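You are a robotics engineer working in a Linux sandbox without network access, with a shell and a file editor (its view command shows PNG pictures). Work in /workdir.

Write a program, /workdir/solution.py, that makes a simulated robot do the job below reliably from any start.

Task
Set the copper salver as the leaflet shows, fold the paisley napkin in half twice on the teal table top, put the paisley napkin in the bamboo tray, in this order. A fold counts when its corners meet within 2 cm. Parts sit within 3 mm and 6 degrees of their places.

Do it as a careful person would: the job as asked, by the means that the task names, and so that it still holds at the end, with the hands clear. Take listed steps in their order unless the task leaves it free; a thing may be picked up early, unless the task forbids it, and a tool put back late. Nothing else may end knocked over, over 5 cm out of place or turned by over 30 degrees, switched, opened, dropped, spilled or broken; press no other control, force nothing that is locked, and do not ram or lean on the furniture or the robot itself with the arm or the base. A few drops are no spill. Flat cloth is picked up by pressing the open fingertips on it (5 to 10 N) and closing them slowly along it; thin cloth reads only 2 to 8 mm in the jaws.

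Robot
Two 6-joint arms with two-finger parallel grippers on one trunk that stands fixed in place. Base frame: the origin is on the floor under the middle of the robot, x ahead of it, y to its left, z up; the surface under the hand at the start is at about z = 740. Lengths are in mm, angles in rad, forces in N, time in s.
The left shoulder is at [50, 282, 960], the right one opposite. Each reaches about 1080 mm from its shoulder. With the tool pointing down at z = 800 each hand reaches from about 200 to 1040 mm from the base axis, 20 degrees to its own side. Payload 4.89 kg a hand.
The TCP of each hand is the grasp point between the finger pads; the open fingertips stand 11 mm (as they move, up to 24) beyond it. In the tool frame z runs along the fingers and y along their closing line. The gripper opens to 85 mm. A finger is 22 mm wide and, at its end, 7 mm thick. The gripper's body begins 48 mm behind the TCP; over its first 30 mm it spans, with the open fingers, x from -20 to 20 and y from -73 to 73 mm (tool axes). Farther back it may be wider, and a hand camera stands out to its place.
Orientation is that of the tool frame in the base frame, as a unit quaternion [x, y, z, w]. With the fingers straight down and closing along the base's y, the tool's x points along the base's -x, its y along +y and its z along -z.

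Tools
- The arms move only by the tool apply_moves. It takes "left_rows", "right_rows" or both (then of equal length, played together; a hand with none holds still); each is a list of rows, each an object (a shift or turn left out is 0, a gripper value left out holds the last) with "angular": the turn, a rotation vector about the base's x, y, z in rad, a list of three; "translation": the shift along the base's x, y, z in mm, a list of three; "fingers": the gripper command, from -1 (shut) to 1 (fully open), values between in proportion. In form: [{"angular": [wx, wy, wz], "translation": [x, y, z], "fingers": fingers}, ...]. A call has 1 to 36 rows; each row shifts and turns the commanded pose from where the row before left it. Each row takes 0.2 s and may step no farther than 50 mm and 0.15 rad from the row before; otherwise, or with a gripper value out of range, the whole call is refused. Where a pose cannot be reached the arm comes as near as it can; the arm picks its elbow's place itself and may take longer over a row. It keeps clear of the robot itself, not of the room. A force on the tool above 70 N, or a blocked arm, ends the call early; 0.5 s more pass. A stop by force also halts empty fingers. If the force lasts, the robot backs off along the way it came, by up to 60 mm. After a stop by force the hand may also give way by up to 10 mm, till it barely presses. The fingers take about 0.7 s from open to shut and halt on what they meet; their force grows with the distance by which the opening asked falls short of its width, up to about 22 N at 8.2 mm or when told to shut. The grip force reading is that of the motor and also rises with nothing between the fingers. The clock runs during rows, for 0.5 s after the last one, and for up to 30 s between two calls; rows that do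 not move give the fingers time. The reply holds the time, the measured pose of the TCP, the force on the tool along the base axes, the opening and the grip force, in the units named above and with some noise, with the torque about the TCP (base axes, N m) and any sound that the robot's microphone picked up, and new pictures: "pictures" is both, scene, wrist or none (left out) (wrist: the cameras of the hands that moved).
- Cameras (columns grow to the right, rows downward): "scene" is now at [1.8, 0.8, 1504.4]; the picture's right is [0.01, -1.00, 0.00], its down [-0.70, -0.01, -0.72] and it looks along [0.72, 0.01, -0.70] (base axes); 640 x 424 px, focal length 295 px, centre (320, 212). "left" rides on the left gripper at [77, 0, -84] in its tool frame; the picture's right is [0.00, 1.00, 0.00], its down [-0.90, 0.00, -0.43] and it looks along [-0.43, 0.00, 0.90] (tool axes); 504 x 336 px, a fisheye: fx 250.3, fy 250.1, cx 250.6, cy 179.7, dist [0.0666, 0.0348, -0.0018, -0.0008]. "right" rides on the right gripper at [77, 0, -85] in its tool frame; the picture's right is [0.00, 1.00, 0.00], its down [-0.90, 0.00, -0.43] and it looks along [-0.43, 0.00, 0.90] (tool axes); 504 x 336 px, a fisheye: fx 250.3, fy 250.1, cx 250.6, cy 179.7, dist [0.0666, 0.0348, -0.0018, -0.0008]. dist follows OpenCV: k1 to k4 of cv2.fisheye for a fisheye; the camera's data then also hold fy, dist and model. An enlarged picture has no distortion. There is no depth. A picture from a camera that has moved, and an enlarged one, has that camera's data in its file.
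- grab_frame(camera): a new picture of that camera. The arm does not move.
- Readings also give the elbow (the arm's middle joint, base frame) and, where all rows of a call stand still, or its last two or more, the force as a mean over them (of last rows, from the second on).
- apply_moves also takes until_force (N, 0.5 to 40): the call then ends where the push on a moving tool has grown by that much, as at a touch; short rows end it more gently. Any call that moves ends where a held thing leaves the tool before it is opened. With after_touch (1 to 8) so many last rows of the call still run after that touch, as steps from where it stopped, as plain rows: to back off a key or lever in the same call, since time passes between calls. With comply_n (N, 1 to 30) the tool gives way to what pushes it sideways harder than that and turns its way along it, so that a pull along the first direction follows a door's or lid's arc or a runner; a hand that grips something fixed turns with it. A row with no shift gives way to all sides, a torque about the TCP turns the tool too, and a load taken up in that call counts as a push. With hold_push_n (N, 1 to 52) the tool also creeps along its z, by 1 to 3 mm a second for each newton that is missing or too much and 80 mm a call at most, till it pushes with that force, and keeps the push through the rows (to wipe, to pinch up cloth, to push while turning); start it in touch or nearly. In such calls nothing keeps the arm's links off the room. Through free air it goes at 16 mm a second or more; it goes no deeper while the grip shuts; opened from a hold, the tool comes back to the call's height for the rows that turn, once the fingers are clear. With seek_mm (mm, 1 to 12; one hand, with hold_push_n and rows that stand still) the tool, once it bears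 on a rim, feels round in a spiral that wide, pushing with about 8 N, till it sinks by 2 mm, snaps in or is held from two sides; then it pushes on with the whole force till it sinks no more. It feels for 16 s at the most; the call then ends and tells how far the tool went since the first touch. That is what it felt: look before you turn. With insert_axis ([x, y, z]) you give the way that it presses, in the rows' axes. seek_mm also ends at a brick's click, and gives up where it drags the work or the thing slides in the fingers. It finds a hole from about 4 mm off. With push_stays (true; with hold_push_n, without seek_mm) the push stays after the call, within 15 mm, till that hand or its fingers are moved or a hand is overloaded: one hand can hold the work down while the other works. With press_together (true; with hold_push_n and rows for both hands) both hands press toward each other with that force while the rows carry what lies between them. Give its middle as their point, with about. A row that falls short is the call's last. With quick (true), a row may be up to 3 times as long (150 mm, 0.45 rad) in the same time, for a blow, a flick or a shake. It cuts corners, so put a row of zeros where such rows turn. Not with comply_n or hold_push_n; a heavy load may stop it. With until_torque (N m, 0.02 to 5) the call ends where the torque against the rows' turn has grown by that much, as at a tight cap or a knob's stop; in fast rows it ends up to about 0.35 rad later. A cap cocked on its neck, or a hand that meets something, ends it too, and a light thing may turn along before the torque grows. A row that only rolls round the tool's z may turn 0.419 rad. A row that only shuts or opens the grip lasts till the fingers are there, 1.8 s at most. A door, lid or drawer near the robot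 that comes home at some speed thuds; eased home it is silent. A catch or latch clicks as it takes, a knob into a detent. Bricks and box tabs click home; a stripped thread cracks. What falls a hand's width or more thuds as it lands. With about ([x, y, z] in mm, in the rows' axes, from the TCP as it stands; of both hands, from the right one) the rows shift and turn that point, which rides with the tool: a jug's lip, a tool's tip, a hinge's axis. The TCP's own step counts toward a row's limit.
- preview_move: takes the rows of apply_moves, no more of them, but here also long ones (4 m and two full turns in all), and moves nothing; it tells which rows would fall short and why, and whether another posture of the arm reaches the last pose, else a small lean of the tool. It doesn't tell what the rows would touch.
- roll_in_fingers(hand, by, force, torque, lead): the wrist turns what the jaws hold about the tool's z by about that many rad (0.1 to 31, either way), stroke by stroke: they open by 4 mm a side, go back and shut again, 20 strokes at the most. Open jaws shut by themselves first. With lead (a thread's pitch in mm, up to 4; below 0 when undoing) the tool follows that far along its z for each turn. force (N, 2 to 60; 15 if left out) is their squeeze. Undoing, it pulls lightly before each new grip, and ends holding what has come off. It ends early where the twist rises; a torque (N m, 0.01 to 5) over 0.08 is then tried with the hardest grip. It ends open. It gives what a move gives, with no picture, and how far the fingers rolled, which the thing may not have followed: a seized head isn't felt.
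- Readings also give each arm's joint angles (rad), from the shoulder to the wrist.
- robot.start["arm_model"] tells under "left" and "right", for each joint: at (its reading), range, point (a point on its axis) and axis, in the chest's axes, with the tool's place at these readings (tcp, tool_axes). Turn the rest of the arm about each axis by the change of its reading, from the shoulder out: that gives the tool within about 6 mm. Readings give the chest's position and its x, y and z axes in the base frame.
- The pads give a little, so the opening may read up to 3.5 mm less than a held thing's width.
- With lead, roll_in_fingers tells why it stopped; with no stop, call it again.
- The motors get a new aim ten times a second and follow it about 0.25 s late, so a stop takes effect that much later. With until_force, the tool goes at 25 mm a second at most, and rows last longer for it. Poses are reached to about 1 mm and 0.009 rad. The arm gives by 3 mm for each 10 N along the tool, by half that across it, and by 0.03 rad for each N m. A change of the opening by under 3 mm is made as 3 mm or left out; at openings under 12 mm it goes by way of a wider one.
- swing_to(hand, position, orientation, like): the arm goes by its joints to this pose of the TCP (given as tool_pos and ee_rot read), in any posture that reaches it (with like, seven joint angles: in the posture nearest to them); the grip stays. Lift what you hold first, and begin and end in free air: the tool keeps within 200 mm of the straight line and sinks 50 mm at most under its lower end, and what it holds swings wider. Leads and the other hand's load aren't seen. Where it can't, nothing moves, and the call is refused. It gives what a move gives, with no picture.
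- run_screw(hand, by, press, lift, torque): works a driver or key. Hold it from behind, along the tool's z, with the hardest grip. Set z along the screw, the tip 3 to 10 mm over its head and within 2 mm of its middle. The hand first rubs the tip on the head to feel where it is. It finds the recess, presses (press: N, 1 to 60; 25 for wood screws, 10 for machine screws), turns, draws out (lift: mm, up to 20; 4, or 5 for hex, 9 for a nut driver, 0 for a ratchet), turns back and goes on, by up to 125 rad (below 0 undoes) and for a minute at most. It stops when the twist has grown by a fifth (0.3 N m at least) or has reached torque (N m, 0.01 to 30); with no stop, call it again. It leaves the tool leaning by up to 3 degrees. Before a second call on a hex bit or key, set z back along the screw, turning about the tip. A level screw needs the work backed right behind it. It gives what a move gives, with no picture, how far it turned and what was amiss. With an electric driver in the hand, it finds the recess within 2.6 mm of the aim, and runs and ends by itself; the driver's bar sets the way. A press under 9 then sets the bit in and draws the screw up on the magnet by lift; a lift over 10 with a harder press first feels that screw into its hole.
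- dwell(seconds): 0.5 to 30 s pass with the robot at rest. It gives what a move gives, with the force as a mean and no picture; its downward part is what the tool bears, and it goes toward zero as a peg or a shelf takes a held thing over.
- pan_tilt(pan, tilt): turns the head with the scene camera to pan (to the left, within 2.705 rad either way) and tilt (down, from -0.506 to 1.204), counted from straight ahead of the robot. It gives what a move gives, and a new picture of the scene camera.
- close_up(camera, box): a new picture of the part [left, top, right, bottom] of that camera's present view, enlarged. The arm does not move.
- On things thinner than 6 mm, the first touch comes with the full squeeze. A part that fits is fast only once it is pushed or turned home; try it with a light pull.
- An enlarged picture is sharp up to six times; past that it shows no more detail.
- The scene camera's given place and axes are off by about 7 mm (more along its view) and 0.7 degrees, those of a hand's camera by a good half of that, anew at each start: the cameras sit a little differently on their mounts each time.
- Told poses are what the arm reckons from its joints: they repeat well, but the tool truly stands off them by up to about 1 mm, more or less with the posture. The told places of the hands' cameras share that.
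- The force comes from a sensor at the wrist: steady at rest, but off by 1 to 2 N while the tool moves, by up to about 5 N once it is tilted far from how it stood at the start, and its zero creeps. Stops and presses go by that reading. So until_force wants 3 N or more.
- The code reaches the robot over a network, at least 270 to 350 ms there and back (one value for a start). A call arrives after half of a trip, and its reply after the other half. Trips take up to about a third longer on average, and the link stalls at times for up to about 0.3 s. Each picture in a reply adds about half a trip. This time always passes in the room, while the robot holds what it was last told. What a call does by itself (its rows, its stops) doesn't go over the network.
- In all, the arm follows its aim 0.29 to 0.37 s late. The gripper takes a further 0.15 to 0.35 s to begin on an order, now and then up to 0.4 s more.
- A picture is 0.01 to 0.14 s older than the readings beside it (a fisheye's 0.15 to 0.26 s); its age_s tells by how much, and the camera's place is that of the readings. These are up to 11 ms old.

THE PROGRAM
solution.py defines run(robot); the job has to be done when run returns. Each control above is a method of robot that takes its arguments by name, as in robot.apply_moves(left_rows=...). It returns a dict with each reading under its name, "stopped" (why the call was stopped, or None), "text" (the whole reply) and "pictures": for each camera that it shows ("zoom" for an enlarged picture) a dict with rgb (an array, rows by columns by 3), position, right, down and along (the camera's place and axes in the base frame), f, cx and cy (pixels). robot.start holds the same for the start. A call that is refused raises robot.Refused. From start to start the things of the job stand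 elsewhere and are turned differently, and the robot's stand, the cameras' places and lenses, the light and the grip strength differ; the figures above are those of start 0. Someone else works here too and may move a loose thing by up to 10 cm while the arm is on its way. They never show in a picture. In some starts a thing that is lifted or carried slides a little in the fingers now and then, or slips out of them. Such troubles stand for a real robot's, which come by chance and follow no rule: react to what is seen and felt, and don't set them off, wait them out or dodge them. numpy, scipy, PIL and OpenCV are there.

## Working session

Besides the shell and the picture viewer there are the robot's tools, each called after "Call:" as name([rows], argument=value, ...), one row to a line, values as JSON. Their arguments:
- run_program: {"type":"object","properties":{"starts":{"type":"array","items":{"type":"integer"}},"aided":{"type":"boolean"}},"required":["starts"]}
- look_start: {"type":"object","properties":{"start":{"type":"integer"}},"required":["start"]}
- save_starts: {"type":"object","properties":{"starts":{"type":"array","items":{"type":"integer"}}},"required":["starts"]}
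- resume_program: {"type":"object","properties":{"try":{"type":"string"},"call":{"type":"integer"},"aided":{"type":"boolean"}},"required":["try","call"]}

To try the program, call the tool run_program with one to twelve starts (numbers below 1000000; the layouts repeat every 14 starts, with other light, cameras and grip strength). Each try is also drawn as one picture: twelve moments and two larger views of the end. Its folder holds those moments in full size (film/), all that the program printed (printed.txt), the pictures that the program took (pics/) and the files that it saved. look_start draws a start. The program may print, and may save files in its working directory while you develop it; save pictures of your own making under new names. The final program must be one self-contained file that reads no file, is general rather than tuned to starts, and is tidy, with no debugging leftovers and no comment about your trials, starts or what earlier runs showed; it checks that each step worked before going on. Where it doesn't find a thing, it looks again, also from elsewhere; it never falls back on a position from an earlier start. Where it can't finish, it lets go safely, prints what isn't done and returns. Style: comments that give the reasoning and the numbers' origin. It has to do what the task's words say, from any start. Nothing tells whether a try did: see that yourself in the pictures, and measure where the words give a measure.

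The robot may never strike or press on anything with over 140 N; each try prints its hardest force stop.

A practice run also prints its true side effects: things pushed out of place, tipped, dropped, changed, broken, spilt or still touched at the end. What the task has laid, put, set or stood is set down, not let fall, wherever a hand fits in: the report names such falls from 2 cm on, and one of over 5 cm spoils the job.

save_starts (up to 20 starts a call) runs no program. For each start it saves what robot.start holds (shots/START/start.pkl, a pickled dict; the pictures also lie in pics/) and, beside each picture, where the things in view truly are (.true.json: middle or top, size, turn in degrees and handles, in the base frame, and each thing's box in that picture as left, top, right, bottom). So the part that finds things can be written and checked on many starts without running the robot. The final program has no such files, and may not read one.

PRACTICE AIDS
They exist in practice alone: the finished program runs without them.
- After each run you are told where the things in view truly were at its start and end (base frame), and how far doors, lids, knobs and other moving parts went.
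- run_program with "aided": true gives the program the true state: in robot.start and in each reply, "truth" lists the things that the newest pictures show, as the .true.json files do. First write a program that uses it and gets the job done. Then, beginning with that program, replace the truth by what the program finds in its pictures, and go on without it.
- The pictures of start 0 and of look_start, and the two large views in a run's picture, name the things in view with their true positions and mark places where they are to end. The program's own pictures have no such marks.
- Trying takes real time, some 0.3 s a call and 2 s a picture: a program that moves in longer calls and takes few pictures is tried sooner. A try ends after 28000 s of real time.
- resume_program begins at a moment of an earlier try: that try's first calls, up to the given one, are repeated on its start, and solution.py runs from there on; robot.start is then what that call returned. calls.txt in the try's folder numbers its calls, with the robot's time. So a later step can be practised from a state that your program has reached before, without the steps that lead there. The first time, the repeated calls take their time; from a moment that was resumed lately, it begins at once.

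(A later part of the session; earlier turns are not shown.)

```bash
cd /workdir; cat src/a_head.py src/b_view.py
```

```text
"""Set the tea salver, fold the napkin twice and put it in the tray.

Lengths are in mm and angles in rad, in the robot's base frame, unless said otherwise.
"""
import copy
from contextlib import suppress
from dataclasses import dataclass

import cv2
import numpy as np
from scipy import ndimage
from scipy.optimize import least_squares
from scipy.spatial.transform import Rotation

TABLE = 740.0                       # height of the table top
UP = np.array([0.0, 0.0, 1.0])


class Trouble(Exception):
    """A step did not come off; the text says what was seen or felt."""


class Lost(Trouble):
    """What was in the fingers has left them."""


# ---------------------------------------------------------------- geometry

def turn(vector):
    """Rotation matrix (or matrices) of a rotation vector."""
    return Rotation.from_rotvec(vector).as_matrix()


def level_turn(angle):
    return turn([0, 0, angle])[:2, :2]


def turn_between(first, second):
    """Rotation vector that takes one orientation into another."""
    return Rotation.from_matrix(second @ first.T).as_rotvec()


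def pointing_down(yaw=0.0, lean=0.0):
    """Tool orientation. At yaw 0 the jaws close along y and the camera is on the robot's
    side; a lean turns the fingertips away from the camera, about the closing line."""
    return turn([0, 0, yaw]) @ turn([0, -lean, 0]) @ np.diag([-1.0, 1.0, -1.0])


def lean_of(axis):
    """Rotation vector of the least turn that takes the vertical into this axis."""
    normal = np.cross(UP, axis)
    return normal / (length(normal) + 1e-12) * np.arctan2(length(normal), axis[2])


def leaning(axis):
    return turn(lean_of(axis))


def heading(angle):
    return np.stack([np.cos(angle), np.sin(angle)], -1)


def bearing(vector):
    return np.arctan2(vector[..., 1], vector[..., 0])


def wrapped(angle):
    return (angle + np.pi) % (2 * np.pi) - np.pi


def length(vector):
    return np.linalg.norm(vector, axis=-1)


def unit(vector):
    return vector / length(vector)[..., None]


def at(place, height):
    return np.array([place[0], place[1], height], float)


def steps(half, step):
    """Evenly spaced values from -half to half, with zero among them."""
    count = int(round(half / step))
    return np.arange(-count, count + 1) * step


def lattice(*axes):
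    return np.stack(np.meshgrid(*axes, indexing="ij"), -1).reshape(-1, len(axes))


# ---------------------------------------------------------------- pictures

class View:
    """A picture with its camera; it maps between pixels and the base frame."""

    def __init__(self, picture, tool=np.eye(3), error=np.zeros(6)):
        self.rgb = picture["rgb"]
        self.focal = np.array([picture["f"], picture.get("fy", picture["f"])])
        self.centre = np.array([picture["cx"], picture["cy"]], float)
        self.bend = [*picture["dist"][::-1], 1] if picture.get("dist") is not None else None
        self.tool = tool
        self.told = (np.array(picture["position"], float),
                     np.array([picture["right"], picture["down"], picture["along"]], float))
        self.correct(error)
        self._edges = {}

    def correct(self, error):
        """Apply the mounting error: a shift and a turn, both in the tool's axes."""
        self.eye = self.told[0] + self.tool @ error[:3]
        self.axes = self.told[1] @ turn(self.tool @ error[3:]).T

    def pixel(self, points):
        local = (points - self.eye) @ self.axes.T
        if self.bend is None:
            return self.centre + self.focal * local[..., :2] / np.maximum(local[..., 2:], 1e-3)
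        radius = length(local[..., :2]) + 1e-9
        angle = np.arctan2(radius, local[..., 2])
        scale = angle * np.polyval(self.bend, angle ** 2) / radius
        return self.centre + self.focal * local[..., :2] * scale[..., None]

    def point(self, pixels, height):
        """Where the rays through these pixels meet a level plane."""
        flat = (pixels - self.centre) / self.focal
        depth = np.ones_like(flat[..., :1])
        if self.bend is not None:
            radius = length(flat)[..., None] + 1e-9
            angle = radius
            for _ in range(15):
                angle = (angle + radius / np.polyval(self.bend, angle ** 2)) / 2
            depth = radius / np.tan(angle)
        ray = np.concatenate([flat, depth], -1) @ self.axes
        return self.eye + ray * (height - self.eye[2]) / ray[..., 2:]

    def shows(self, points, margin=2):
        pixels = self.pixel(points)
        size = np.array(self.rgb.shape[1::-1])
        return ((pixels > margin) & (pixels < size - 1 - margin)).all(-1)

    def sample(self, points, image=None):
        return look_up(self.rgb if image is None else image, self.pixel(points))

    def recoloured(self, image):
        """The same view with another image in place of the picture."""
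        other = copy.copy(self)
        other.rgb, other._edges = image, {}
        return other

    def edges(self, near, blur):
        """The picture's edge field, blurred by so many mm at the distance of a point."""
        sigma = max(0.7, round(blur * self.focal[0] / length(near - self.eye) * 4) / 4)
        if sigma not in self._edges:
            self._edges[sigma] = edge_field(self.rgb, sigma)
        return self._edges[sigma]


def look_up(image, pixels):
    """Bilinear values of an image at pixels of any shape; zero outside it."""
    count = pixels.size // 2
    grid = np.zeros((-(-count // 1024) * 1024, 2), np.float32)      # remap wants a 2-D map
    grid[:count] = np.clip(pixels.reshape(-1, 2), -9, 9999)
    values = cv2.remap(image, grid.reshape(-1, 1024, 2), None, cv2.INTER_LINEAR)
    values = values.reshape(len(grid), -1)[:count].astype(np.float32)
    return values.reshape(pixels.shape[:-1] + image.shape[2:])


def level_grid(low, high, height, step=1.0):
    """Points of a level rectangle; the first index runs along x and the second along y."""
    xs, ys = (np.arange(low[i], high[i] + step / 2, step) for i in (0, 1))
    return np.stack(np.broadcast_arrays(xs[:, None], ys[None, :], float(height)), -1)


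def edge_field(rgb, sigma):
    """Colour edges as (cos 2a, sin 2a) of their normal a, near 1 long on a clear edge.

    The doubled angle ignores which side is brighter, and dividing by the contrast round
    about makes teal on teal count as much as white on black. The floor in the divisor,
    a step of about 3 % in brightness, keeps the grain from counting.
    """
    image = cv2.GaussianBlur(np.log(rgb.astype(np.float32) + 20), (0, 0), sigma)
    across, down = (cv2.Sobel(image, -1, *order) * (sigma / 8) for order in ((1, 0), (0, 1)))
    xx, yy, xy = (across ** 2).sum(-1), (down ** 2).sum(-1), (across * down).sum(-1)
    size = np.sqrt(xx + yy) + 1e-6
    standing_out = size / (cv2.GaussianBlur(size, (0, 0), 3 * sigma) + 0.006)
    weight = np.tanh(np.maximum(standing_out - 0.6, 0))
    return np.dstack([xx - yy, 2 * xy]) * (weight / size ** 2)[..., None]


def contrast(rgb, first, second):
    """How much one colour channel outweighs another, whatever the brightness."""
    first, second = (np.asarray(rgb, np.float32)[..., channel] for channel in (first, second))
    return (first - second) / (first + second + 10)


def coolness(rgb):
    """About +0.25 on the teal table, 0 on grey and white, below -0.3 on gold and copper."""
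    return contrast(rgb, 2, 0)


def redness(rgb):
    """About -0.25 on the teal table, 0 on cream and on the floor, over 0.3 on red and copper."""
    return contrast(rgb, 0, 1)


def blueness(rgb):
    """About 0.03 on the teal table, 0.15 on the blue print, -0.06 on cream and -0.2 on bamboo."""
    return contrast(rgb, 2, 1)


def ground_colour(rgb):
    """The colour that a print is made on: that of the lightest fifth."""
    return np.median(rgb[rgb[..., 1] >= np.percentile(rgb[..., 1], 80)], 0)


class Outline:
    """The visible edges of a thing, as points with their tangents in its own frame."""

    def __init__(self, circles=(), lines=()):
        """Circles are (x, y, z, radius, side); side +1 or -1 keeps only the half towards or
        away from the camera, for an edge that the thing itself hides elsewhere."""
        rows = []
        for x, y, z, radius, side in circles:
            for c, s in heading(np.linspace(0, 2 * np.pi, 24 + int(radius), endpoint=False)):
                rows.append([x + radius * c, y + radius * s, z, -s, c, 0, side * c, side * s, 0])
        for start, end in np.array(lines, float).reshape(-1, 2, 3):
            for point in np.linspace(start, end, 2 + int(length(end - start) / 4)):
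                rows.append([*point, *unit(end - start), 0, 0, 0])
        self.points, self.tangents, self.facing = np.split(np.array(rows), 3, axis=1)

    def match(self, views, places, turns, blur):
        """For each pose, how well the outline lies on the pictures' edges (0 to about 1)."""
        back = np.swapaxes(turns, -1, -2)
        points = places[:, None] + self.points @ back
        total = 0
        for view in views:
            pixels = view.pixel(points)
            du, dv = np.moveaxis(unit(view.pixel(points + 0.1 * self.tangents @ back) - pixels + 1e-9), -1, 0)
            field = look_up(view.edges(places.mean(0), blur), pixels)
            along = field[..., 0] * (dv * dv - du * du) - field[..., 1] * 2 * du * dv
            seen = ((self.facing @ back) * (view.eye - points)).sum(-1) >= 0
            total = total + (along * seen).sum(-1) / np.maximum(seen.sum(-1), 0.7 * seen.shape[-1])
        return total / len(views)

    def fit(self, views, place, rotation, freedoms, grain=1.0, keep=4):
        """Search round a pose for the best match; the freedoms come from shift and pivot.
        The best few poses of the full lattice, whose step is about grain mm, are each refined
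        by a pattern search, since rims give side peaks one wall thickness apart."""
        ways, halves, step, costs = (np.array(column, float) for column in zip(*freedoms))

        def poses(amounts):
            moves = amounts @ ways
            return place + moves[:, :3], turn(moves[:, 3:]) @ rotation

        def scores(amounts, blur):
            matches = [self.match(views, *poses(chunk), blur)
                       for chunk in np.array_split(amounts, 1 + len(amounts) // 1000)]
            return np.concatenate(matches) - abs(amounts) @ costs

        axes = list(map(steps, halves, step))
        amounts = lattice(*axes)
        coarse = scores(amounts, 0.7 * grain).reshape([len(axis) for axis in axes])
        peaks = np.where(coarse == ndimage.maximum_filter(coarse, 3), coarse, -1).ravel()
        pattern = lattice(*[[0, -1, 1]] * len(step)) * step
        best = (-1, None)
        for amount in amounts[np.argsort(-peaks)[:keep]]:
            for fineness in (0.5 * grain, 0.3, 0.1):
                for _ in range(12):
                    nearby = amount + pattern * fineness / grain
                    tried = scores(nearby, max(fineness, 0.3))
                    amount = nearby[tried.argmax()]
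                    if tried.argmax() == 0:
                        break
            best = max(best, (tried.max(), amount), key=lambda pair: pair[0])
        places, turns = poses(best[1][None])
        return float(self.match(views, places, turns, 0.3)[0]), places[0], turns[0]


def shift(direction, half, step=1.0, cost=0.0):
    """A freedom to move by up to half mm either way; cost is the score it forfeits per mm."""
    return (*direction, 0, 0, 0), half, step, cost


def pivot(axis, half, step, cost=0.0):
    """The same for a turn, in rad."""
    return (0, 0, 0, *axis), half, step, cost


def best_rectangle(share, grid, size, band=None):
    """Where a rectangle of this size covers most of a mask and leaves least of it just outside:
    score (1 at best), middle and yaw. With a band, only so broad a frame of it counts."""
    step = grid[1, 0, 0] - grid[0, 0, 0]
    axis = steps(length(np.array(size)) / 2 + 25, step)
    spots = lattice(axis, axis)
    best = (-1, None, None)
    for yaw in np.radians(np.arange(-45, 45, 3)):
        beyond = (abs(spots @ level_turn(yaw)) - np.array(size) / 2).max(-1)
        inside, outside = (beyond < 0) & (beyond > -(band or 1e9)), (beyond > 4) & (beyond < 22)
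        kernel = (inside / inside.sum() - outside / outside.sum()).reshape(len(axis), -1)
        score = cv2.filter2D(share.astype(np.float32), -1, kernel, borderType=cv2.BORDER_CONSTANT)
        peak = np.unravel_index(score.argmax(), score.shape)
        best = max(best, (float(score[peak]), grid[peak][:2], yaw), key=lambda one: one[0])
    return best


def mounting_error(views, middle, half):
    """The hand camera's error on its mount, from several views of the flat napkin.

    Patches of the print are matched between the views; the error is that shift and turn
    of the camera for which all rays to one patch meet in one point of the table.
    """
    grid = level_grid(middle - half, middle + half, TABLE + 1, 0.5)
    flats = []
    for view in views:
        grey = cv2.GaussianBlur(view.sample(grid).mean(-1), (0, 0), 1.5)
        flats.append(grey / (cv2.GaussianBlur(grey, (0, 0), 15) + 5))
    patch, roam = 24, 50            # half a 24 mm patch, sought within 25 mm (in half mm)
    reach = patch + roam
    inner = np.zeros(grid.shape[:2], np.uint8)
    inner[reach:-reach, reach:-reach] = 1
    corners = cv2.goodFeaturesToTrack(flats[0], 120, 0.05, 16, mask=inner)
    found = []
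    for number, (col, row) in enumerate([] if corners is None else corners[:, 0].astype(int)):
        wanted = flats[0][row - patch:row + patch + 1, col - patch:col + patch + 1]
        for index, (view, flat) in enumerate(zip(views, flats)):
            likeness = cv2.matchTemplate(flat[row - reach:row + reach + 1, col - reach:col + reach + 1],
                                         wanted, cv2.TM_CCOEFF_NORMED)
            i, j = np.unravel_index(likeness.argmax(), likeness.shape)
            if likeness[i, j] > 0.88 and 0 < i < 2 * roam and 0 < j < 2 * roam:
                offset = [k - roam + (a - c) / (2 * (a - 2 * b + c) - 1e-9) for k, (a, b, c)
                          in ((i, likeness[i - 1:i + 2, j]), (j, likeness[i, j - 1:j + 2]))]
                found.append([index, number, *view.pixel(grid[row, col] + at(offset, 0) / 2)])
    found = np.array(found).reshape(-1, 4)
    which, patches = found[:, :2].astype(int).T
    if np.bincount(which, minlength=len(views)).min() < 10:
        raise Trouble("too little of the napkin's print was seen to calibrate a hand camera")

    def misses(error):
        points = np.zeros((len(found), 2))
        for index, view in enumerate(views):
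            view.correct(error)
            points[which == index] = view.point(found[which == index, 2:], TABLE + 1)[:, :2]
        means = np.stack([np.bincount(patches, column) for column in points.T], -1)
        return (points - means[patches] / np.bincount(patches)[patches, None]).ravel()

    result = least_squares(misses, np.zeros(6), loss="soft_l1", f_scale=0.3,
                           x_scale=[1, 1, 1, 0.005, 0.005, 0.005])
    # The mounts are told to within some 4 mm and half a degree; far more is a false fit.
    if np.median(abs(result.fun)) > 0.5 or length(result.x[:3]) > 16 or length(result.x[3:]) > 0.04:
        raise Trouble("the views of the napkin do not agree")
    return result.x
```

```bash
cd /workdir; cat src/c_find.py
```

```text
# ---------------------------------------------------------------- the tea set: what it looks like

@dataclass(frozen=True, eq=False)
class Kind:
    """A sort of part; its frame has the origin in the middle of the rim (a lid's: of the disc)."""
    name: str
    radius: float       # of the rim
    rim: float          # height of the rim over the foot
    top: float          # height of the highest point over the foot
    seat: float         # height of the foot over the table once the part is in its place
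    grip: float         # height of the TCP over the foot when the part is held
    width: float        # between the jaws
    outline: Outline


# Sizes measured in rectified close-ups. Each grip lets the fingertips overlap the part by
# 14 mm (knob) to 30 mm, and keeps them above the salver's edge or the holder's rim.
POT = Kind("sugar pot", 29, 40, 40, 4, 34, 58, Outline([(0, 0, 0, 29, 0), (0, 0, 0, 26.9, 0)]))
LID = Kind("lid", 29, 10, 31, 37, 41, 16, Outline([(0, 0, 0, 29, 0), (0, 0, 19, 8, 0)]))
HOLDER = Kind("glass holder", 25.8, 40, 40, 4, 35, 51, Outline([(0, 0, 0, 25.8, 0), (0, 0, 0, 23.8, 0)]))
GLASS = Kind("glass", 27, 80, 80, 14, 72, 53,
             Outline([(0, 0, 0, 27, 0), (0, 0, 0, 24.9, 0), (0, 0, -3.7, 26.6, 1), (0, 0, -3.3, 24.8, -1)]))
KINDS = {POT: 1, LID: 1, HOLDER: 2, GLASS: 2}       # and how many there are of each
HANDLE = 44.0                                       # a holder's handle ends this far from its axis

# The salver's frame: x towards the single far ring, z = 0 on the table. Its edge is a bead
# 11 mm up; the rings stand 10 mm up. The leaflet puts the pot in the far ring and the
# holders in the two near ones, with their handles to the right.
SALVER_HALF = np.array([80.0, 95.0])
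POT_RING = np.array([36.0, 0.0])
HOLDER_RINGS = np.array([[-32.0, -45.0], [-32.0, 45.0]])
HANDLE_TURN = -np.pi / 2
SALVER = Outline(lines=[((side * 79.7, -76, 10.5), (side * 79.7, 76, 10.5)) for side in (-1, 1)]
                 + [((-61, side * 94.7, 10.5), (61, side * 94.7, 10.5)) for side in (-1, 1)])


@dataclass(eq=False)
class Part:
    kind: Kind
    place: np.ndarray               # middle of the rim
    axis: np.ndarray                # unit vector from the foot to the rim
    handle: np.ndarray = None       # a holder's: unit vector from the axis to the handle

    @property
    def foot(self):
        return self.place - self.kind.rim * self.axis

    @property
    def tilt(self):
        return float(np.arccos(np.clip(self.axis[2], -1, 1)))


@dataclass
class Salver:
    middle: np.ndarray
    yaw: float

    def spot(self, offset):
        return self.middle + np.asarray(offset) @ level_turn(self.yaw).T

    def distance(self, places):
        """From its edge; zero on it."""
        local = (places - self.middle) @ level_turn(self.yaw)
        return length(np.maximum(abs(local) - SALVER_HALF, 0))


def is_copper(rgb):
    """Copper is a deep orange; the bamboo and the gold rims have far more green in them."""
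    return (coolness(rgb) < -0.3) & (rgb[..., 1] < 0.68 * rgb[..., 0].astype(float))


def looks_like(kind, view, place, axis=UP):
    """Tell the round things apart by their colours, inside the rim and on it."""
    def ring(radii):
        spots = heading(np.linspace(0, 2 * np.pi, 48, endpoint=False))[:, None] * np.array(radii)[:, None]
        return coolness(view.sample(place + spots @ leaning(axis)[:, :2].T))

    low, middle, high = np.percentile(ring(np.arange(3, kind.radius - 5, 2)), [15, 50, 85])
    rim = ring(kind.radius - np.array([0.5, 1.0, 1.5]))
    if kind is POT:         # white sugar in a teal rim
        return -0.3 < low < 0.12 and np.median(rim.max(-1)) > 0.15
    if kind is LID:         # teal all over
        return middle > 0.15 and np.median(rim.max(-1)) > 0.12
    if kind is HOLDER:      # bare metal
        return middle > -0.35 and high < 0.15 and np.median(rim) < 0.15
    gold = np.median(rim.min(-1))
    return gold < min(0.05, middle - 0.1) or (gold < -0.2 and middle > -0.55)


def round_things(views, kind, low, high, slack=0.0):
    """Circles of a kind's rim in a rectangle, at the height of a part that stands on the table:
    (score, place, clearest view), best first. Slack, in mm, admits parts that lean."""
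    grid = level_grid(low, high, TABLE + kind.rim + 4 * slack)
    axis = steps(kind.radius + 6, 1.0)
    spots = lattice(axis, axis)
    radii = [kind.radius] if kind is LID else [kind.radius + 0.2, kind.radius - 2.3]
    ring = sum(np.exp(-0.5 * ((length(spots) - radius) / (0.6 + slack / 2)) ** 2) for radius in radii)
    kernels = (heading(2 * bearing(spots[:, ::-1])) * ring[:, None] / ring.sum()).reshape(len(axis), -1, 2)
    maps = []
    for view in views:
        field = edge_field(view.sample(grid), 0.8 + slack / 2) * view.shows(grid, 4)[..., None]
        score = sum(cv2.filter2D(field[..., i], -1, kernels[..., i]) for i in (0, 1))
        maps.append(ndimage.maximum_filter(score, 3))
    # Views must agree on a circle, which tells its height; but the fingers or a glass may
    # hide it in some, so the best two decide. They may differ by 2 mm from the arm's own error.
    score = cv2.GaussianBlur(np.sort(maps, 0)[-2:].mean(0), (0, 0), 0.7)
    rows, cols = np.nonzero((score == ndimage.maximum_filter(score, 15)) & (score > 0.18))
    found = []
    for i, j in zip(rows, cols):
        clearest = np.argsort([-one[i, j] for one in maps])[:2]        # glare may spoil the colours in one
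        fitting = [views[index] for index in clearest if looks_like(kind, views[index], grid[i, j])]
        if fitting:
            found.append((float(score[i, j]) - 0.04 * (len(clearest) - len(fitting)), grid[i, j], fitting[0]))
    return sorted(found, key=lambda one: -one[0])


def find_handle(view, place, axis, expected=None):
    """The direction of a holder's handle: a grey wire, 4 mm thick, that leaves the rim
    2 mm under its top and runs level for 14 mm. None if no direction stands out."""
    frame = leaning(axis)
    angles = np.radians(np.arange(0, 360, 0.5))
    out, aside = (heading(angles + quarter) @ frame[:, :2].T for quarter in (0, np.pi / 2))
    wire = place - 2 * axis + out[:, None] * np.arange(28.5, 40)[:, None]

    def greyness(offset):
        return np.exp(-(coolness(view.sample(wire + offset * aside[:, None])) / 0.14) ** 2).mean(-1)

    score = (greyness(-0.8) + greyness(0.8)) / 2 - np.maximum(greyness(-6), greyness(6)) / 2
    flanks = Outline(lines=[((28, side, -2), (39, side, -2)) for side in (-1.9, 1.9)])
    score += flanks.match([view], np.tile(place, (len(angles), 1)), frame @ turn(angles[:, None] * UP), 0.4)
    score = ndimage.gaussian_filter1d(score, 3, mode="wrap")
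    if expected is not None:
        score[out @ expected < np.cos(0.45)] = 0
    best = score.argmax()
    rival = score[abs(wrapped(angles - angles[best])) > 0.4].max()
    return out[best] if score[best] > max(0.55, rival + 0.15) else None


def fit_standing(kind, views, guess, span, axis=UP):
    """Score and Part for a rim at the guessed height and lean, within span mm of the guess."""
    freedoms = [shift((1, 0, 0), span), shift((0, 1, 0), span)]
    score, place, _ = kind.outline.fit(views, guess, leaning(axis), freedoms)
    return score, Part(kind, place, axis)


def fit_leaning(kind, views, guess, span):
    """Score and Part for a rim that may lean by 30 degrees. It takes views from two sides:
    one view of a circle fits two leans equally well."""
    freedoms = [shift((1, 0, 0), span, 2), shift((0, 1, 0), span, 2), shift(UP, 9, 3),
                pivot((1, 0, 0), 0.45, 0.15), pivot((0, 1, 0), 0.45, 0.15)]
    score, place, rotation = kind.outline.fit(views, guess, np.eye(3), freedoms, grain=2, keep=10)
    return score, Part(kind, place, rotation[:, 2])


def fit_held(view, expected, jaws):
    """Score and Part for a part in the jaws. The flat pads leave it free to slide between
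    them, down by as much as they overlap it, and to swing about their closing line; of the
    lid they hide too much to tell a swing. Weight pulls it straight down, so the rest is
    believed only if the picture is much the clearer for it."""
    kind = expected.kind
    depth = 8 if kind is LID else 16
    freedoms = [shift(np.cross(jaws, UP), 7, cost=0.025), shift(UP, depth + 2), shift(jaws, 1, cost=0.04)]
    if kind is not LID:
        freedoms.append(pivot(jaws, 0.24, 0.08, cost=0.3))
    score, place, rotation = kind.outline.fit([view], expected.place - (depth - 3) * UP, leaning(expected.axis), freedoms)
    return score, Part(kind, place, rotation[:, 2])


def fit_salver(views, guess, span):
    """Score and Salver, by its outer edge: the rings' shine changes with the view, while
    copper against teal is plain from everywhere."""
    plain = [view.recoloured(100 + 200 * np.clip(coolness(view.rgb), -0.45, 0.1)[..., None].repeat(2, -1))
             for view in views]
    grain = max(1.0, span / 6)
    freedoms = [shift((1, 0, 0), span, grain), shift((0, 1, 0), span, grain), pivot(UP, span / 120, grain / 80)]
    score, place, rotation = SALVER.fit(plain, at(guess.middle, TABLE), turn([0, 0, guess.yaw]),
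                                        freedoms, grain=grain, keep=2)
    return score, Salver(place[:2], float(bearing(rotation[:, 0])))
```

```bash
cd /workdir; cat src/d_rig.py
```

```text
# ---------------------------------------------------------------- the robot

SIDE = {"left": 1, "right": -1}
OPEN = 85.0
CLEAR = TABLE + 140         # TCP height from which the fingertips pass 20 mm over a seated glass
CAMERA = np.array([77.0, 0.0, -84.0])       # a hand camera's place in the tool frame
CREAM = np.array([1.055, 1.0, 0.905])       # the napkin's ground colour, averaged over many cameras
STILL = {"translation": [0, 0, 0]}


def arm_plane(hand, place, rotation):
    """Bearing of the plane in which the arm bends, and the wrist's place in that plane.

    The numbers are those of robot.start["arm_model"]: the arm turns about an upright axis at
    (60, +-420), its shoulder is 960 up, and the wrist, 242 behind the TCP, is 134 to the side.
    """
    wrist = place - 242 * rotation[..., 2] - np.array([60, 420 * SIDE[hand], 960])
    spread = np.maximum(length(wrist[..., :2]), 135)
    angle = bearing(wrist) + SIDE[hand] * np.arcsin(134 / spread)
    return angle, np.stack([np.sqrt(spread ** 2 - 134 ** 2), wrist[..., 2]], -1)


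def roll_of(hand, place, rotation):
    """The wrist's roll: the tool's yaw, counted from the arm's plane."""
    x, z = -rotation[..., 0], -rotation[..., 2]
    level = x[..., :2] - z[..., :2] * (x[..., 2] / (1 + z[..., 2]))[..., None]     # lean taken out
    return wrapped(bearing(level) - arm_plane(hand, place, rotation)[0])


def reachable(hand, place, rotation):
    """Upper arm and forearm make 817 mm, and a last link of 100 mm stands square to the tool.
    12 mm of the stretch and 0.2 rad of the roll's 3.05 are kept in reserve."""
    angle, wrist = arm_plane(hand, place, rotation)
    outward = (rotation[..., :2, 2] * heading(angle)).sum(-1)
    link = unit(np.stack(np.broadcast_arrays(-rotation[..., 2, 2], outward), -1))
    return (length(wrist - 100 * link) < 805) & (abs(roll_of(hand, place, rotation)) < 2.85)


def within_reach(hand, place, rotation):
    """The place, drawn level towards the arm as far as is needed to reach it."""
    inward = at(unit(np.array([60, 420 * SIDE[hand]]) - place[:2]), 0)
    places = place + np.arange(0, 400, 5)[:, None] * inward
    return places[reachable(hand, places, rotation).argmax()]


def parked(hand):
    """In front of the table and to the side, where the arm hides nothing from the other cameras."""
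    return np.array([480.0, 520 * SIDE[hand], 1000]), pointing_down()


def fingertip(width):
    """How far the fingertips stand beyond the TCP; they swing on an arc (measured by touch)."""
    return float(np.interp(width, [0, 30, 40, 50, 60, 72, 85], [25, 24.5, 23.5, 22, 20.5, 17, 11]))


def gripper_points(width):
    """Points on the outside of the gripper, in the tool frame: pads, links, body and camera."""
    half, tip = width / 2, fingertip(width)
    rows = [(11, half, tip), (11, half + 8, tip), (11, half + 11, tip - 20), (14, half + 20, tip - 36),
            (18, half + 30, tip - 50), (20, max(half + 30, 62), -48), (20, 74, -62), (38, 0, -62)]
    points = [(x * i, y * j, z) for x, y, z in rows for i in (-1, 0, 1) for j in (-1, 1)]
    points += [(x, y, z) for x, z in ((60, -64), (80, -64), (102, -76), (-58, -70)) for y in (-25, 0, 25)]
    return np.array(points, float)


class Rig:
    """The robot's controls, in terms of poses to go to and places to look at."""

    def __init__(self, robot):
        self.robot = robot
        self.now = robot.start
        self.error = {hand: np.zeros(6) for hand in SIDE}
        self.gains = {hand: np.ones(3) for hand in SIDE}
        self.mount = {hand: (robot.start["pictures"][hand], self.place(hand), self.rotation(hand))
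                      for hand in SIDE}

    def place(self, hand):
        return np.array(self.now[hand + "_tool_pos"], float)

    def rotation(self, hand):
        return Rotation.from_quat(self.now[hand + "_ee_rot"]).as_matrix()

    def width(self, hand):
        return self.now[hand + "_width"]

    def play(self, rows, **options):
        """Play rows for one hand or both, 36 to a call; returns why they were stopped, if so."""
        count = max(map(len, rows.values()))
        rows = {hand + "_rows": own + [STILL] * (count - len(own)) for hand, own in rows.items()}
        for first in range(0, count, 36):
            try:
                self.now = self.robot.apply_moves(**{name: own[first:first + 36] for name, own in rows.items()},
                                                  **options)
            except self.robot.Refused as reason:
                raise Trouble(f"a move was refused: {reason}")
            if self.now["stopped"]:
                break
        return self.now["stopped"]

    def legs(self, hand, poses):
        """From the present pose through the given (place, rotation) ones, each as place, lean and
        yaw; None keeps a value. The yaw is counted so that the wrist stays within its range."""
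        place, rotation = self.place(hand), self.rotation(hand)
        legs = []
        for new_place, new_rotation in [(None, None), *poses]:
            place = place if new_place is None else np.array(new_place, float)
            rotation = rotation if new_rotation is None else new_rotation
            yaw = arm_plane(hand, place, rotation)[0] + roll_of(hand, place, rotation)
            legs.append([*place, *lean_of(-rotation[:, 2]), yaw])
        return np.array(legs)

    def move(self, ways, step=40.0, width=None, strict=True):
        """Take each hand named in ways through its poses, both in step, at most so many mm a row.
        Says whether they got there; if strict, a stop or an end off the mark is Trouble."""
        legs = {hand: self.legs(hand, poses) for hand, poses in ways.items()}
        changes = [np.diff(own, axis=0) for own in legs.values()]
        needs = [np.maximum(length(one[:, :3]) / step, (length(one[:, 3:6]) + abs(one[:, 6])) / 0.14) for one in changes]
        counts = np.ceil(np.max(needs, 0) + 1e-6).astype(int)
        rows = {}
        for hand, own in legs.items():
            track = np.vstack([own[:1]] + [np.linspace(a, b, n + 1)[1:] for a, b, n in zip(own, own[1:], counts)])
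            turns = [turn(one[3:6]) @ pointing_down(one[6]) for one in track]
            rows[hand] = [{"translation": offset.tolist(), "angular": turn_between(a, b).tolist()}
                          for offset, a, b in zip(np.diff(track[:, :3], axis=0), turns, turns[1:])] + [STILL]
            if width is not None:
                rows[hand][0]["fingers"] = width / OPEN * 2 - 1
        problem = self.play(rows)
        for hand, own in legs.items():
            miss = self.legs(hand, [])[0] - own[-1]
            if not problem and (length(miss[:3]) > 5 or length(miss[3:]) > 0.06):
                problem = f"the {hand} hand ended {length(miss[:3]):.0f} mm off its aim"
        if problem and (strict or self.now["stopped"]):
            raise (Lost if "left the tool" in problem else Trouble)(problem)
        return not problem

    def go(self, hand, place=None, rotation=None, **options):
        return self.move({hand: [(place, rotation)]}, **options)

    def travel(self, aims, width=None):
        """Empty hands to these (place, rotation) poses, by way of a height clear of everything."""
        for strict in (False, True):    # a pose on the way may be out of reach and leave the end short
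            ways = {}
            for hand, (place, rotation) in aims.items():
                here = self.place(hand)
                above = within_reach(hand, at(here, max(here[2], CLEAR)), self.rotation(hand))
                ways[hand] = [(above, None), (at(place, max(place[2], CLEAR)), rotation), (place, None)]
            if self.move(ways, width=width, strict=strict):
                return

    def sink(self, hand, depth, step, force):
        """Straight down, ending at a touch; says whether something ended it early."""
        count = max(1, int(np.ceil(depth / step)))
        return bool(self.play({hand: [{"translation": [0, 0, -depth / count]}] * count}, until_force=force))

    def jaws(self, hands, width):
        """The fingers need up to 0.75 s to begin and 0.7 s for their whole stroke."""
        self.play({hand: [{"fingers": width / OPEN * 2 - 1}] + [STILL] * 3 for hand in hands})

    def park(self, hands=tuple(SIDE)):
        self.travel({hand: parked(hand) for hand in hands})

    def look(self, hand):
        return self.view_of(hand, self.robot.grab_frame(camera=hand)["pictures"][hand])

    def view_of(self, hand, picture):
        balanced = np.clip(picture["rgb"] * self.gains[hand], 0, 255).astype(np.float32)
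        return View(picture, self.rotation(hand), self.error[hand]).recoloured(balanced)

    def look_closely(self, hand, place, radius):
        """An enlarged picture of a ball of this radius, from a hand's camera."""
        picture, old_place, old_rotation = self.mount[hand]
        back = old_rotation @ self.rotation(hand).T         # the camera rides on the tool
        view = View(picture, old_rotation, self.error[hand])
        spot = old_place + back @ (place - self.place(hand))
        size = np.array(view.rgb.shape[1::-1])
        half = np.clip(view.focal[0] * radius / length(spot - view.eye), 42, size.min() / 2)
        middle = np.clip(view.pixel(spot), half, size - half)
        box = [int(edge) for edge in (*(middle - half), *(middle + half))]
        return self.view_of(hand, self.robot.close_up(camera=hand, box=box)["pictures"]["zoom"])

    def calibrate(self, hand, middle):
        """Find a hand camera's mounting error and its colour cast over the napkin's print.

        The error is some 4 mm, more than the rings' play. To tell a shift from a turn the same
        patch must be seen in different parts of the picture, from different heights and yaws.
        """
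        views = []
        for yaw, height, ahead, aside in ((0, 170, -20, 0), (0, 150, -10, -100), (0, 150, 50, 0),
                                          (0, 150, -10, 100), (0, 260, -60, 0), (0, 100, -10, 0),
                                          (1.3, 130, -10, 0), (2.5, 140, -10, 0)):
            yaw *= -SIDE[hand]
            place = at(middle + ahead * heading(yaw) + aside * heading(yaw + np.pi / 2), TABLE + height)
            self.go(hand, within_reach(hand, place, pointing_down(yaw)), pointing_down(yaw), width=OPEN)
            views.append(self.look(hand))
        self.error[hand] = mounting_error(views, middle, 110)
        cream = ground_colour(views[0].sample(level_grid(middle - 50, middle + 50, TABLE)))
        self.gains[hand] = self.gains[hand] * CREAM * cream[1] / cream
```

```bash
cd /workdir; cat src/e_tea.py
```

```text
# ---------------------------------------------------------------- the tea set: handling it

TEA = "left"                # the hand on the salver's side
CHECK = 0.33                # a rim that is there scores 0.4 to 0.85, chance alignments under 0.3


def posts(parts):
    """Parts as upright cylinders to keep clear of: rows of x, y, radius and top."""
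    rows = [(0, 0, 0, 0)]
    for part in parts:
        kind, slant = part.kind, np.sin(part.tilt)
        if kind is LID:
            rows += [(*part.place[:2], 29, part.place[2] + 4 + 29 * slant),
                     (*(part.place + 20 * part.axis)[:2], 9, part.place[2] + 22)]
        else:
            rows += [(*end[:2], kind.radius, part.place[2] + kind.radius * slant) for end in (part.place, part.foot)]
        if kind is HOLDER and part.handle is None:
            rows.append((*part.place[:2], HANDLE, part.place[2]))
        elif kind is HOLDER:
            end = part.place + (HANDLE - 9) * part.handle
            rows.append((*end[:2], 9, end[2] + 2))
    return np.array(rows, float)


def gaps(points, obstacles):
    """For every point and post: the level gap between them, and how far the post's top is higher."""
    return (length(points[..., None, :2] - obstacles[:, :2]) - obstacles[:, 2],
            obstacles[:, 3] - points[..., None, 2])


class TeaSet:
    """Sets the salver, one part at a time; each is looked at before, in and after the grip."""

    def __init__(self, rig, table, salver):
        self.rig, self.table, self.salver = rig, table, salver
        self.loose = []         # parts as last seen
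        self.seated = []        # (kind, offset in the salver's frame) of the parts that are in place
        self.leaflet = salver.middle[0] + 110       # its foot is 115 mm or more behind the salver's middle

    # -- where things are

    def in_place(self, kind, offset):
        """The Part as it would stand at this offset on the salver."""
        place = at(self.salver.spot(offset), TABLE + kind.seat + kind.rim)
        handle = at(heading(self.salver.yaw + HANDLE_TURN), 0) if kind is HOLDER else None
        return Part(kind, place, UP, handle)

    def others(self, part):
        return [one for one in self.loose if one is not part] + [self.in_place(*one) for one in self.seated]

    def watch_from(self, camera, height, yaw=0.0):
        """Bring the hand camera over a place, as near to looking straight down as reach allows."""
        for lean, back in lattice([-0.3, -0.1, 0.1], [0]).tolist() + lattice([0.1], np.arange(25, 300, 25)).tolist():
            rotation = pointing_down(yaw, lean)
            place = at(camera - [back, 0], TABLE + height) - rotation @ CAMERA
            if place[0] < self.leaflet - 60 and reachable(TEA, place, rotation):
                return self.rig.travel({TEA: (place, rotation)}, width=OPEN)
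        raise Trouble("no place to look from is in reach")

    def seek_salver(self, view):
        """Score and Salver from a wide search in one view."""
        grid = level_grid(self.salver.middle - 240, self.salver.middle + 240, TABLE + 8, 4)
        _, middle, yaw = best_rectangle(is_copper(view.sample(grid)), grid, 2 * SALVER_HALF)
        return fit_salver([view], Salver(middle, yaw), 18)

    def measure_salver(self):
        """From straight above, where all four edges show alike."""
        for offset in ((-20, 0), (-20, 0), (-90, 0), (-20, 0)):
            self.watch_from(self.salver.middle + offset, 265)
            view = self.rig.look(TEA)
            score, salver = max(fit_salver([view], self.salver, 6), self.seek_salver(view), key=lambda one: one[0])
            moved = length(salver.middle - self.salver.middle)
            if score > 0.25:
                self.salver = salver
            if score > 0.45 and moved < 25:
                return view
        raise Trouble("the salver was not found")

    def salver_has_moved(self):
        """With a part in the jaws half of the edge is hidden: too little to measure it by, but
        enough to notice that someone has put the salver elsewhere."""
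        view = self.rig.look(TEA)
        score, _ = fit_salver([view], self.salver, 6)
        wide_score, wide = self.seek_salver(view) if score < 0.25 else (0, None)
        return wide_score > max(score + 0.1, 0.3) and length(wide.middle - self.salver.middle) > 20

    def survey(self):
        """Find the salver and all loose parts, from further places while some are missing."""
        wanted = {kind: count - sum(one is kind for one, _ in self.seated) for kind, count in KINDS.items()}
        views = [self.measure_salver()]
        middle = self.salver.middle
        low = np.array([self.table.near - 90, middle[1] - 300])
        high = np.array([middle[0] + 150, self.table.left + 60])
        for offsets in ([(-80, 190), (-170, 130), (-150, -40)], [(-230, -90), (-240, 190), (-30, 230), (-30, 20)]):
            for offset in offsets:
                self.watch_from(middle + offset, 330)
                views.append(self.rig.look(TEA))
            self.loose = []
            found = [(score, kind, place, view) for kind in KINDS if wanted[kind]
                     for score, place, view in round_things(views, kind, low, high)]
            for score, kind, place, view in sorted(found, key=lambda one: -one[0]):
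                if score > 0.28 and self.missing(wanted, kind) and self.is_free(place):
                    self.loose.append(Part(kind, place, UP, find_handle(view, place, UP) if kind is HOLDER else None))
            if not any(self.missing(wanted, kind) for kind in KINDS):
                return
        for kind in KINDS:          # what is still missing may lean on something
            found = [one for view in views for one in round_things([view], kind, low, high, 1.5)
                     ] if self.missing(wanted, kind) else []
            tried = []
            for _, place, _ in sorted(found, key=lambda one: -one[0]):
                if self.missing(wanted, kind) and len(tried) < 4 and self.is_free(place) \
                        and all(length(place - other) > 25 for other in tried):
                    tried.append(place)
                    part = self.examine(kind, place)
                    self.loose += [part] if part and self.is_free(part.place) else []

    def missing(self, wanted, kind):
        return sum(part.kind is kind for part in self.loose) < wanted[kind]

    def is_free(self, place):
        """Two rims cannot be nearer than 50 mm, unless one part sits on the other."""
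        return all(length((place - part.place)[:2]) > 44 for part in self.others(None))

    def examine(self, kind, guess):
        """The full pose of a part near a guess, from two sides; None if it is not there."""
        views = []
        for offset in ((-15, 0), (-50, 60), (-50, -60)):
            self.watch_from(guess[:2] + offset, max(225, guess[2] - TABLE + 170))
            views.append(self.rig.look_closely(TEA, guess, 75))
        circles = round_things(views[:1], kind, guess[:2] - 60, guess[:2] + 60, 1.5)
        starts = [views[0].point(views[0].pixel(place), guess[2]) for _, place, _ in circles[:2]] or [guess]
        fits = [fit_leaning(kind, views[1:], start, 6) for start in starts]
        # Upright on the table, on the salver's floor or in its seat is far likelier than leaning.
        for height in {0, 4, kind.seat}:
            for start in starts:
                start = views[0].point(views[0].pixel(start), TABLE + height + kind.rim)
                score, part = fit_standing(kind, views[1:], start, 6)
                fits.append((score + 0.03, part))
        score, part = max(fits, key=lambda one: one[0])
        if score < CHECK + 0.03 or not any(looks_like(kind, view, part.place, part.axis) for view in views):
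            return None
        if kind is HOLDER:
            handles = [find_handle(view, part.place, part.axis) for view in views]
            part.handle = next((one for one in handles if one is not None), None)
        return part

    # -- planning

    def clearance(self, places, rotations, width, obstacles):
        """The least gap between the gripper and its surroundings in each pose; -99 out of reach."""
        points = places[..., None, :] + gripper_points(width) @ np.swapaxes(rotations, -1, -2)
        level, under = gaps(points, obstacles)
        room = np.maximum(level, -under).min((-1, -2))
        floor = TABLE + 12 * (self.salver.distance(points[..., :2]) < 3)
        room = np.minimum(room, 5 * (points[..., 2] - floor).min(-1))
        room = np.minimum(room, (self.leaflet + 0.25 * (points[..., 2] - TABLE) - points[..., 0]).min(-1))
        return np.where(reachable(TEA, places, rotations) & reachable(TEA, places + 75 * UP, rotations), room, -99)

    def plan_grip(self, part, goal):
        """The tool's orientations for taking a part and for setting it down at the goal.

        The wrist may lean about the closing line, which adds reach and keeps the pads upright.
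        Room round the fingers counts most; then little turning and little lean.
        """
        kind, obstacles = part.kind, posts(self.others(part))
        yaws = np.linspace(-np.pi, np.pi, 72, endpoint=False)
        tipped = leaning(part.axis)
        take, put = part.foot + kind.grip * part.axis, goal.foot + kind.grip * UP
        best = (-np.inf, None, None)
        for lean in (0.0, 0.15, 0.3, 0.45, 0.6):
            first = np.array([pointing_down(yaw, lean) for yaw in yaws])
            second, pairs = first, lattice(range(72), range(72))
            cost = 1.0 * abs(wrapped(yaws[pairs[:, 1]] - self.salver.yaw))
            if kind is HOLDER:      # the handle settles the turn, and must stay clear of the fingers
                handle = bearing(tipped.T @ part.handle)
                second, pairs = turn([0, 0, bearing(goal.handle) - handle]) @ first, np.tile(np.arange(72), (2, 1)).T
                askew = np.arcsin(abs(np.sin(yaws - handle)))
                cost = np.where(askew < 0.75, 8 * askew, 200)
            first = tipped @ first
            taking = self.clearance(take, first, kind.width + 16, obstacles)[pairs[:, 0]]
            putting = self.clearance(put, second, kind.width + 14, obstacles)[pairs[:, 1]]
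            swing = abs(roll_of(TEA, take, first)[pairs[:, 0]] - roll_of(TEA, put, second)[pairs[:, 1]])
            worth = np.minimum(taking, 14) + np.minimum(putting, 8) - 1.5 * swing - 12 * lean - cost
            worth += 5 * np.minimum(np.minimum(taking, putting), 0)
            i, j = pairs[worth.argmax()]
            best = max(best, (worth.max(), first[i], second[j]), key=lambda one: one[0])
        if best[0] < -60:
            raise Trouble(f"there is no room or no reach to handle the {kind.name}")
        return best[1:]

    def plan_carry(self, part, goal, last):
        """Poses that carry the held part to over its goal, with the tool ending in orientation last.

        A part may slide down in the fingers by as much as they overlap it, so it is carried
        that much higher than whatever lies on the way. A fall does less harm from low down, so of
        several curves over the table the lowest and shortest is taken.
        """
        rig, kind = self.rig, part.kind
        start, first = rig.place(TEA), rig.rotation(TEA)
        overlap = kind.top - kind.grip + fingertip(kind.width)
        rim = np.array([at(spot, 0) for spot in kind.radius * heading(np.arange(12) * np.pi / 6)] + [np.zeros(3)])
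        body = part.foot - overlap * part.axis + rim @ leaning(part.axis).T
        if kind is HOLDER:
            body = np.vstack([body, part.foot + (17 - overlap) * part.axis + HANDLE * part.handle])
        shape = np.vstack([gripper_points(kind.width), (body - start) @ first])
        end = goal.foot - last @ first.T @ (part.foot - start)
        ends = rig.legs(TEA, [(end, last)])
        share = np.linspace(0, 1, 3 + int(max(length(end - start) / 15, length(np.diff(ends[:, 3:], axis=0)[0]) / 0.12)))
        turns = np.array([turn(one[3:6]) @ pointing_down(one[6]) for one in np.linspace(*ends, len(share))])
        obstacles, share = posts(self.others(part)), share[:, None]
        best = (np.inf, None)
        for bend in lattice(steps(240, 60), steps(240, 60)) * min(1.0, length((end - start)[:2]) / 150):
            track = start[:2] + share * (end - start)[:2] + 2 * share * (1 - share) * bend
            points = np.c_[track, np.zeros(len(track))][:, None] + shape @ np.swapaxes(turns, 1, 2)
            level, under = gaps(points, obstacles)
            height = np.maximum(np.where(level < 9, under, 0).max((1, 2)), TABLE + 12 - points[..., 2].min(1)) + 3
            height = ndimage.maximum_filter1d(height, 3)
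            places = np.c_[track, height]
            brink = np.maximum(self.table.near + 60 - track[:, 0], track[:, 1] - self.table.left + 60)
            stray = np.maximum(self.salver.middle[1] - 150 - track[:, 1], points[..., 0].max(1) - self.leaflet)
            cost = height - TABLE - kind.grip + 3 * np.maximum(np.maximum(brink, stray), 0)
            cost = (cost + 1000 * ~reachable(TEA, places, turns)).mean() * (50 + length(np.diff(track, axis=0)).sum())
            best = min(best, (cost, places), key=lambda one: one[0])
        return list(zip(best[1], turns))

    # -- doing

    def recheck(self, part, span):
        """Measure a part afresh from where the hand is; Trouble if it is not within span mm."""
        view = self.rig.look_closely(TEA, part.place, 56)
        score, seen = fit_standing(part.kind, [view], part.place, span, part.axis)
        # Close by, the fingers and their mirror image spoil the colours; a clear rim is proof enough.
        if score < (CHECK if looks_like(part.kind, view, seen.place, seen.axis) else 0.5):
            raise Trouble(f"the {part.kind.name} is no longer where it was seen")
        part.place = seen.place
        return view

    def take(self, part, goal):
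        """Grip a part; returns the orientation in which the tool is to set it down."""
        rig, kind = self.rig, part.kind
        if kind is HOLDER:
            self.watch_from(part.place[:2] - [40, 0], 225)
            view = self.recheck(part, 8)
            handle = find_handle(view, part.place, part.axis)
            part.handle = handle if handle is not None else part.handle
            if part.handle is None:
                raise Trouble("the handle of a glass holder was not seen")
        first, last = self.plan_grip(part, goal)
        rise = kind.top - kind.grip + 36        # the fingertips stop 12 mm or more over the part
        rig.travel({TEA: (at(part.place, CLEAR), first)}, width=kind.width + 16)
        self.recheck(part, 8)
        rig.go(TEA, part.foot + (kind.grip + rise) * part.axis, first, step=20)
        view = self.recheck(part, 5)
        if kind is HOLDER and find_handle(view, part.place, part.axis, part.handle) is None:
            raise Trouble("the glass holder has been turned")
        rig.go(TEA, part.foot + (kind.grip + rise) * part.axis, first)
        row = {"translation": (-part.axis * rise / 10).tolist()}
        if rig.play({TEA: [row] * 10}, until_force=5):
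            raise Trouble(f"the fingers met something on their way round the {kind.name}")
        self.recheck(part, 4)
        rig.jaws([TEA], 0)
        if abs(rig.width(TEA) - kind.width) > 5:
            raise Trouble(f"the jaws closed to {rig.width(TEA):.0f} mm, which is not the {kind.name}")
        jaws = rig.rotation(TEA)[:, 1]          # they have pushed the part to their middle
        part.place = part.place - jaws * (jaws @ (part.foot + kind.grip * part.axis - rig.place(TEA)))
        return last

    def shift_held(self, part, action):
        """Do a move with a part in the jaws, keeping track of where the part is."""
        rig = self.rig
        before, old = rig.place(TEA), rig.rotation(TEA)
        try:
            result = action()
        finally:
            change = rig.rotation(TEA) @ old.T
            part.place, part.axis = rig.place(TEA) + change @ (part.place - before), change @ part.axis
            part.handle = None if part.handle is None else change @ part.handle
            if "left the tool" in (rig.now["stopped"] or "") or rig.width(TEA) < part.kind.width - 8:
                raise Lost(f"the {part.kind.name} slipped out of the fingers")
        return result

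    def measure_held(self, part):
        """Where the part really is in the jaws; if the picture is unclear, the reckoning stands."""
        view = self.rig.look_closely(TEA, part.place - 6 * UP, 50)
        score, seen = fit_held(view, part, self.rig.rotation(TEA)[:, 1])
        if score < (0.25 if part.kind is LID else CHECK):
            return
        slid = length(seen.place - part.place) > 4
        part.place, part.axis = seen.place, seen.axis
        handle = find_handle(view, part.place, part.axis, part.handle) if part.kind is HOLDER else None
        # Closing jaws turn a holder by up to 4 degrees, and this view is no better than that.
        if handle is not None and (slid or handle @ part.handle > np.cos(np.radians(7))):
            part.handle = handle if slid else unit(handle + part.handle)

    def align(self, part, goal, nudge):
        """Move the held part, at its present height, upright and straight over the goal."""
        change = leaning(part.axis).T if part.tilt > 0.035 else np.eye(3)
        if part.kind is HOLDER:
            change = turn([0, 0, wrapped(bearing(goal.handle) - bearing(change @ part.handle))]) @ change
        foot = part.foot if part.tilt > 0.035 else part.place - part.kind.rim * UP
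        place = at(goal.foot[:2] + nudge, foot[2]) + change @ (self.rig.place(TEA) - foot)
        self.shift_held(part, lambda: self.rig.go(TEA, place, change @ self.rig.rotation(TEA), step=10))

    def carry(self, part, goal, last):
        rig = self.rig
        self.shift_held(part, lambda: rig.go(TEA, rig.place(TEA) + 12 * UP, step=10))
        way = self.plan_carry(part, goal, last)
        self.shift_held(part, lambda: rig.move({TEA: way}, step=25))

    def lower(self, part, goal, nudge=(0, 0)):
        """Lower the held part till it bears; says whether that is at the height of the goal.
        If not, it is lifted again."""
        rig = self.rig
        for _ in range(2):
            self.measure_held(part)
            large = length((part.foot - goal.foot)[:2]) > 6 or part.tilt > 0.06
            self.align(part, goal, nudge)
            if not large:
                break
        # The deepest seat, a holder, takes a glass by 30 mm; the rings and the pot take 7 mm.
        entry = goal.foot[2] + (30 if part.kind is GLASS else 7)
        if part.foot[2] > entry + 5:
            self.shift_held(part, lambda: rig.sink(TEA, part.foot[2] - entry - 4, 4, 4))
        if not rig.now["stopped"]:
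            self.shift_held(part, lambda: rig.sink(TEA, part.foot[2] - goal.foot[2] + 5, 1.2, 4))
        if part.foot[2] > goal.foot[2] + 3:
            self.measure_held(part)         # it may only have slid in the fingers
        if part.foot[2] < goal.foot[2] + 3:
            return True
        self.shift_held(part, lambda: rig.go(TEA, rig.place(TEA) + max(5, entry + 6 - part.foot[2]) * UP, step=6))
        return False

    def put(self, part, goal, last):
        """Carry the held part to its place and seat it; failing that, take it back."""
        origin, first = copy.copy(part), self.rig.rotation(TEA)
        self.carry(part, goal, last)
        # Every seat has 1.5 to 2 mm of play. If the foot stays up on its edge, feel round it.
        for nudge in [np.zeros(2)] * 2 + list(2.2 * heading(np.radians([0, 180, 60, 240, 120, 300]))):
            if self.salver_has_moved():
                break
            if self.lower(part, goal, nudge):
                return
        if origin.tilt < 0.06 and self.salver.distance(origin.place[:2]) > 40:
            self.carry(part, origin, first)
            self.lower(part, origin)
        raise Trouble(f"the {part.kind.name} does not go into its seat")

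    def let_go(self, kind):
        """Set down whatever is held, open only a little among the other parts, and rise."""
        rig = self.rig
        if rig.now[TEA + "_grip_force"] > 8 and rig.width(TEA) > 8 and not rig.now["stopped"]:
            rig.sink(TEA, rig.place(TEA)[2] - TABLE - kind.grip + 3, 2, 4)
        if rig.width(TEA) > 8:
            rig.jaws([TEA], min(OPEN, max(rig.width(TEA), kind.width + 14)))
        rig.go(TEA, at(rig.place(TEA), max(CLEAR, rig.place(TEA)[2] + 35)), step=15, strict=False)

    def inspect(self, kind, offset):
        """After letting go: (is the part well in its place, the Part as seen or None)."""
        self.measure_salver()
        goal = self.in_place(kind, offset)
        view = self.rig.look_closely(TEA, goal.place, 56)
        score, part = fit_standing(kind, [view], goal.place, 6)
        if kind is HOLDER:
            part.handle = find_handle(view, part.place, UP)
        if score < CHECK + 0.07 or not is_seated(part, goal):
            part = self.examine(kind, goal.place)
        return part is not None and is_seated(part, goal), part

    def set_part(self, kind, ring):
        """Bring one part of a kind to a ring, or onto the part that stands there."""
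        under = [offset for _, offset in self.seated if length(offset - ring) < 10]
        offset = under[0] if under else ring
        part, problem = None, None
        for _ in range(8):
            try:
                if part is None:
                    self.survey()
                    there = [one for one in self.loose if one.kind is kind]
                    if not there:
                        raise Trouble(f"no loose {kind.name} was found")
                    part = min(there, key=lambda one: length(one.place[:2] - self.salver.spot(ring)))
                try:
                    goal = self.in_place(kind, offset)
                    self.put(part, goal, self.take(part, goal))
                finally:
                    self.let_go(kind)
                self.loose = [one for one in self.loose if one is not part]
                done, part = self.inspect(kind, offset)
                if done:
                    local = (part.place[:2] - self.salver.middle) @ level_turn(self.salver.yaw)
                    # It is within the ring's play of the middle, and the picture is good to 1 mm.
                    self.seated.append((kind, offset if under else (local + ring) / 2))
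                    return
                problem = f"the {kind.name} does not sit as it should"
            except Trouble as trouble:
                part, problem = None, trouble
            print(f"Again: {problem}")
        raise Trouble(problem)

    def set_all(self):
        """In the leaflet's order; the far side of each pair first, so nothing is carried over it."""
        self.set_part(POT, POT_RING)
        self.set_part(LID, POT_RING)
        for kind in (HOLDER, GLASS):
            for ring in HOLDER_RINGS:
                self.set_part(kind, ring)


def is_seated(part, goal):
    """Inside the task's 3 mm and 6 degrees, with a margin for the measurement."""
    turned = 0.0
    if part.kind is HOLDER:
        turned = np.inf if part.handle is None else abs(wrapped(bearing(part.handle) - bearing(goal.handle)))
    return length((part.place - goal.place)[:2]) < 2.8 and abs(part.place - goal.place)[2] < 3.5 \
        and part.tilt < np.radians(4) and turned < np.radians(3.5)
```

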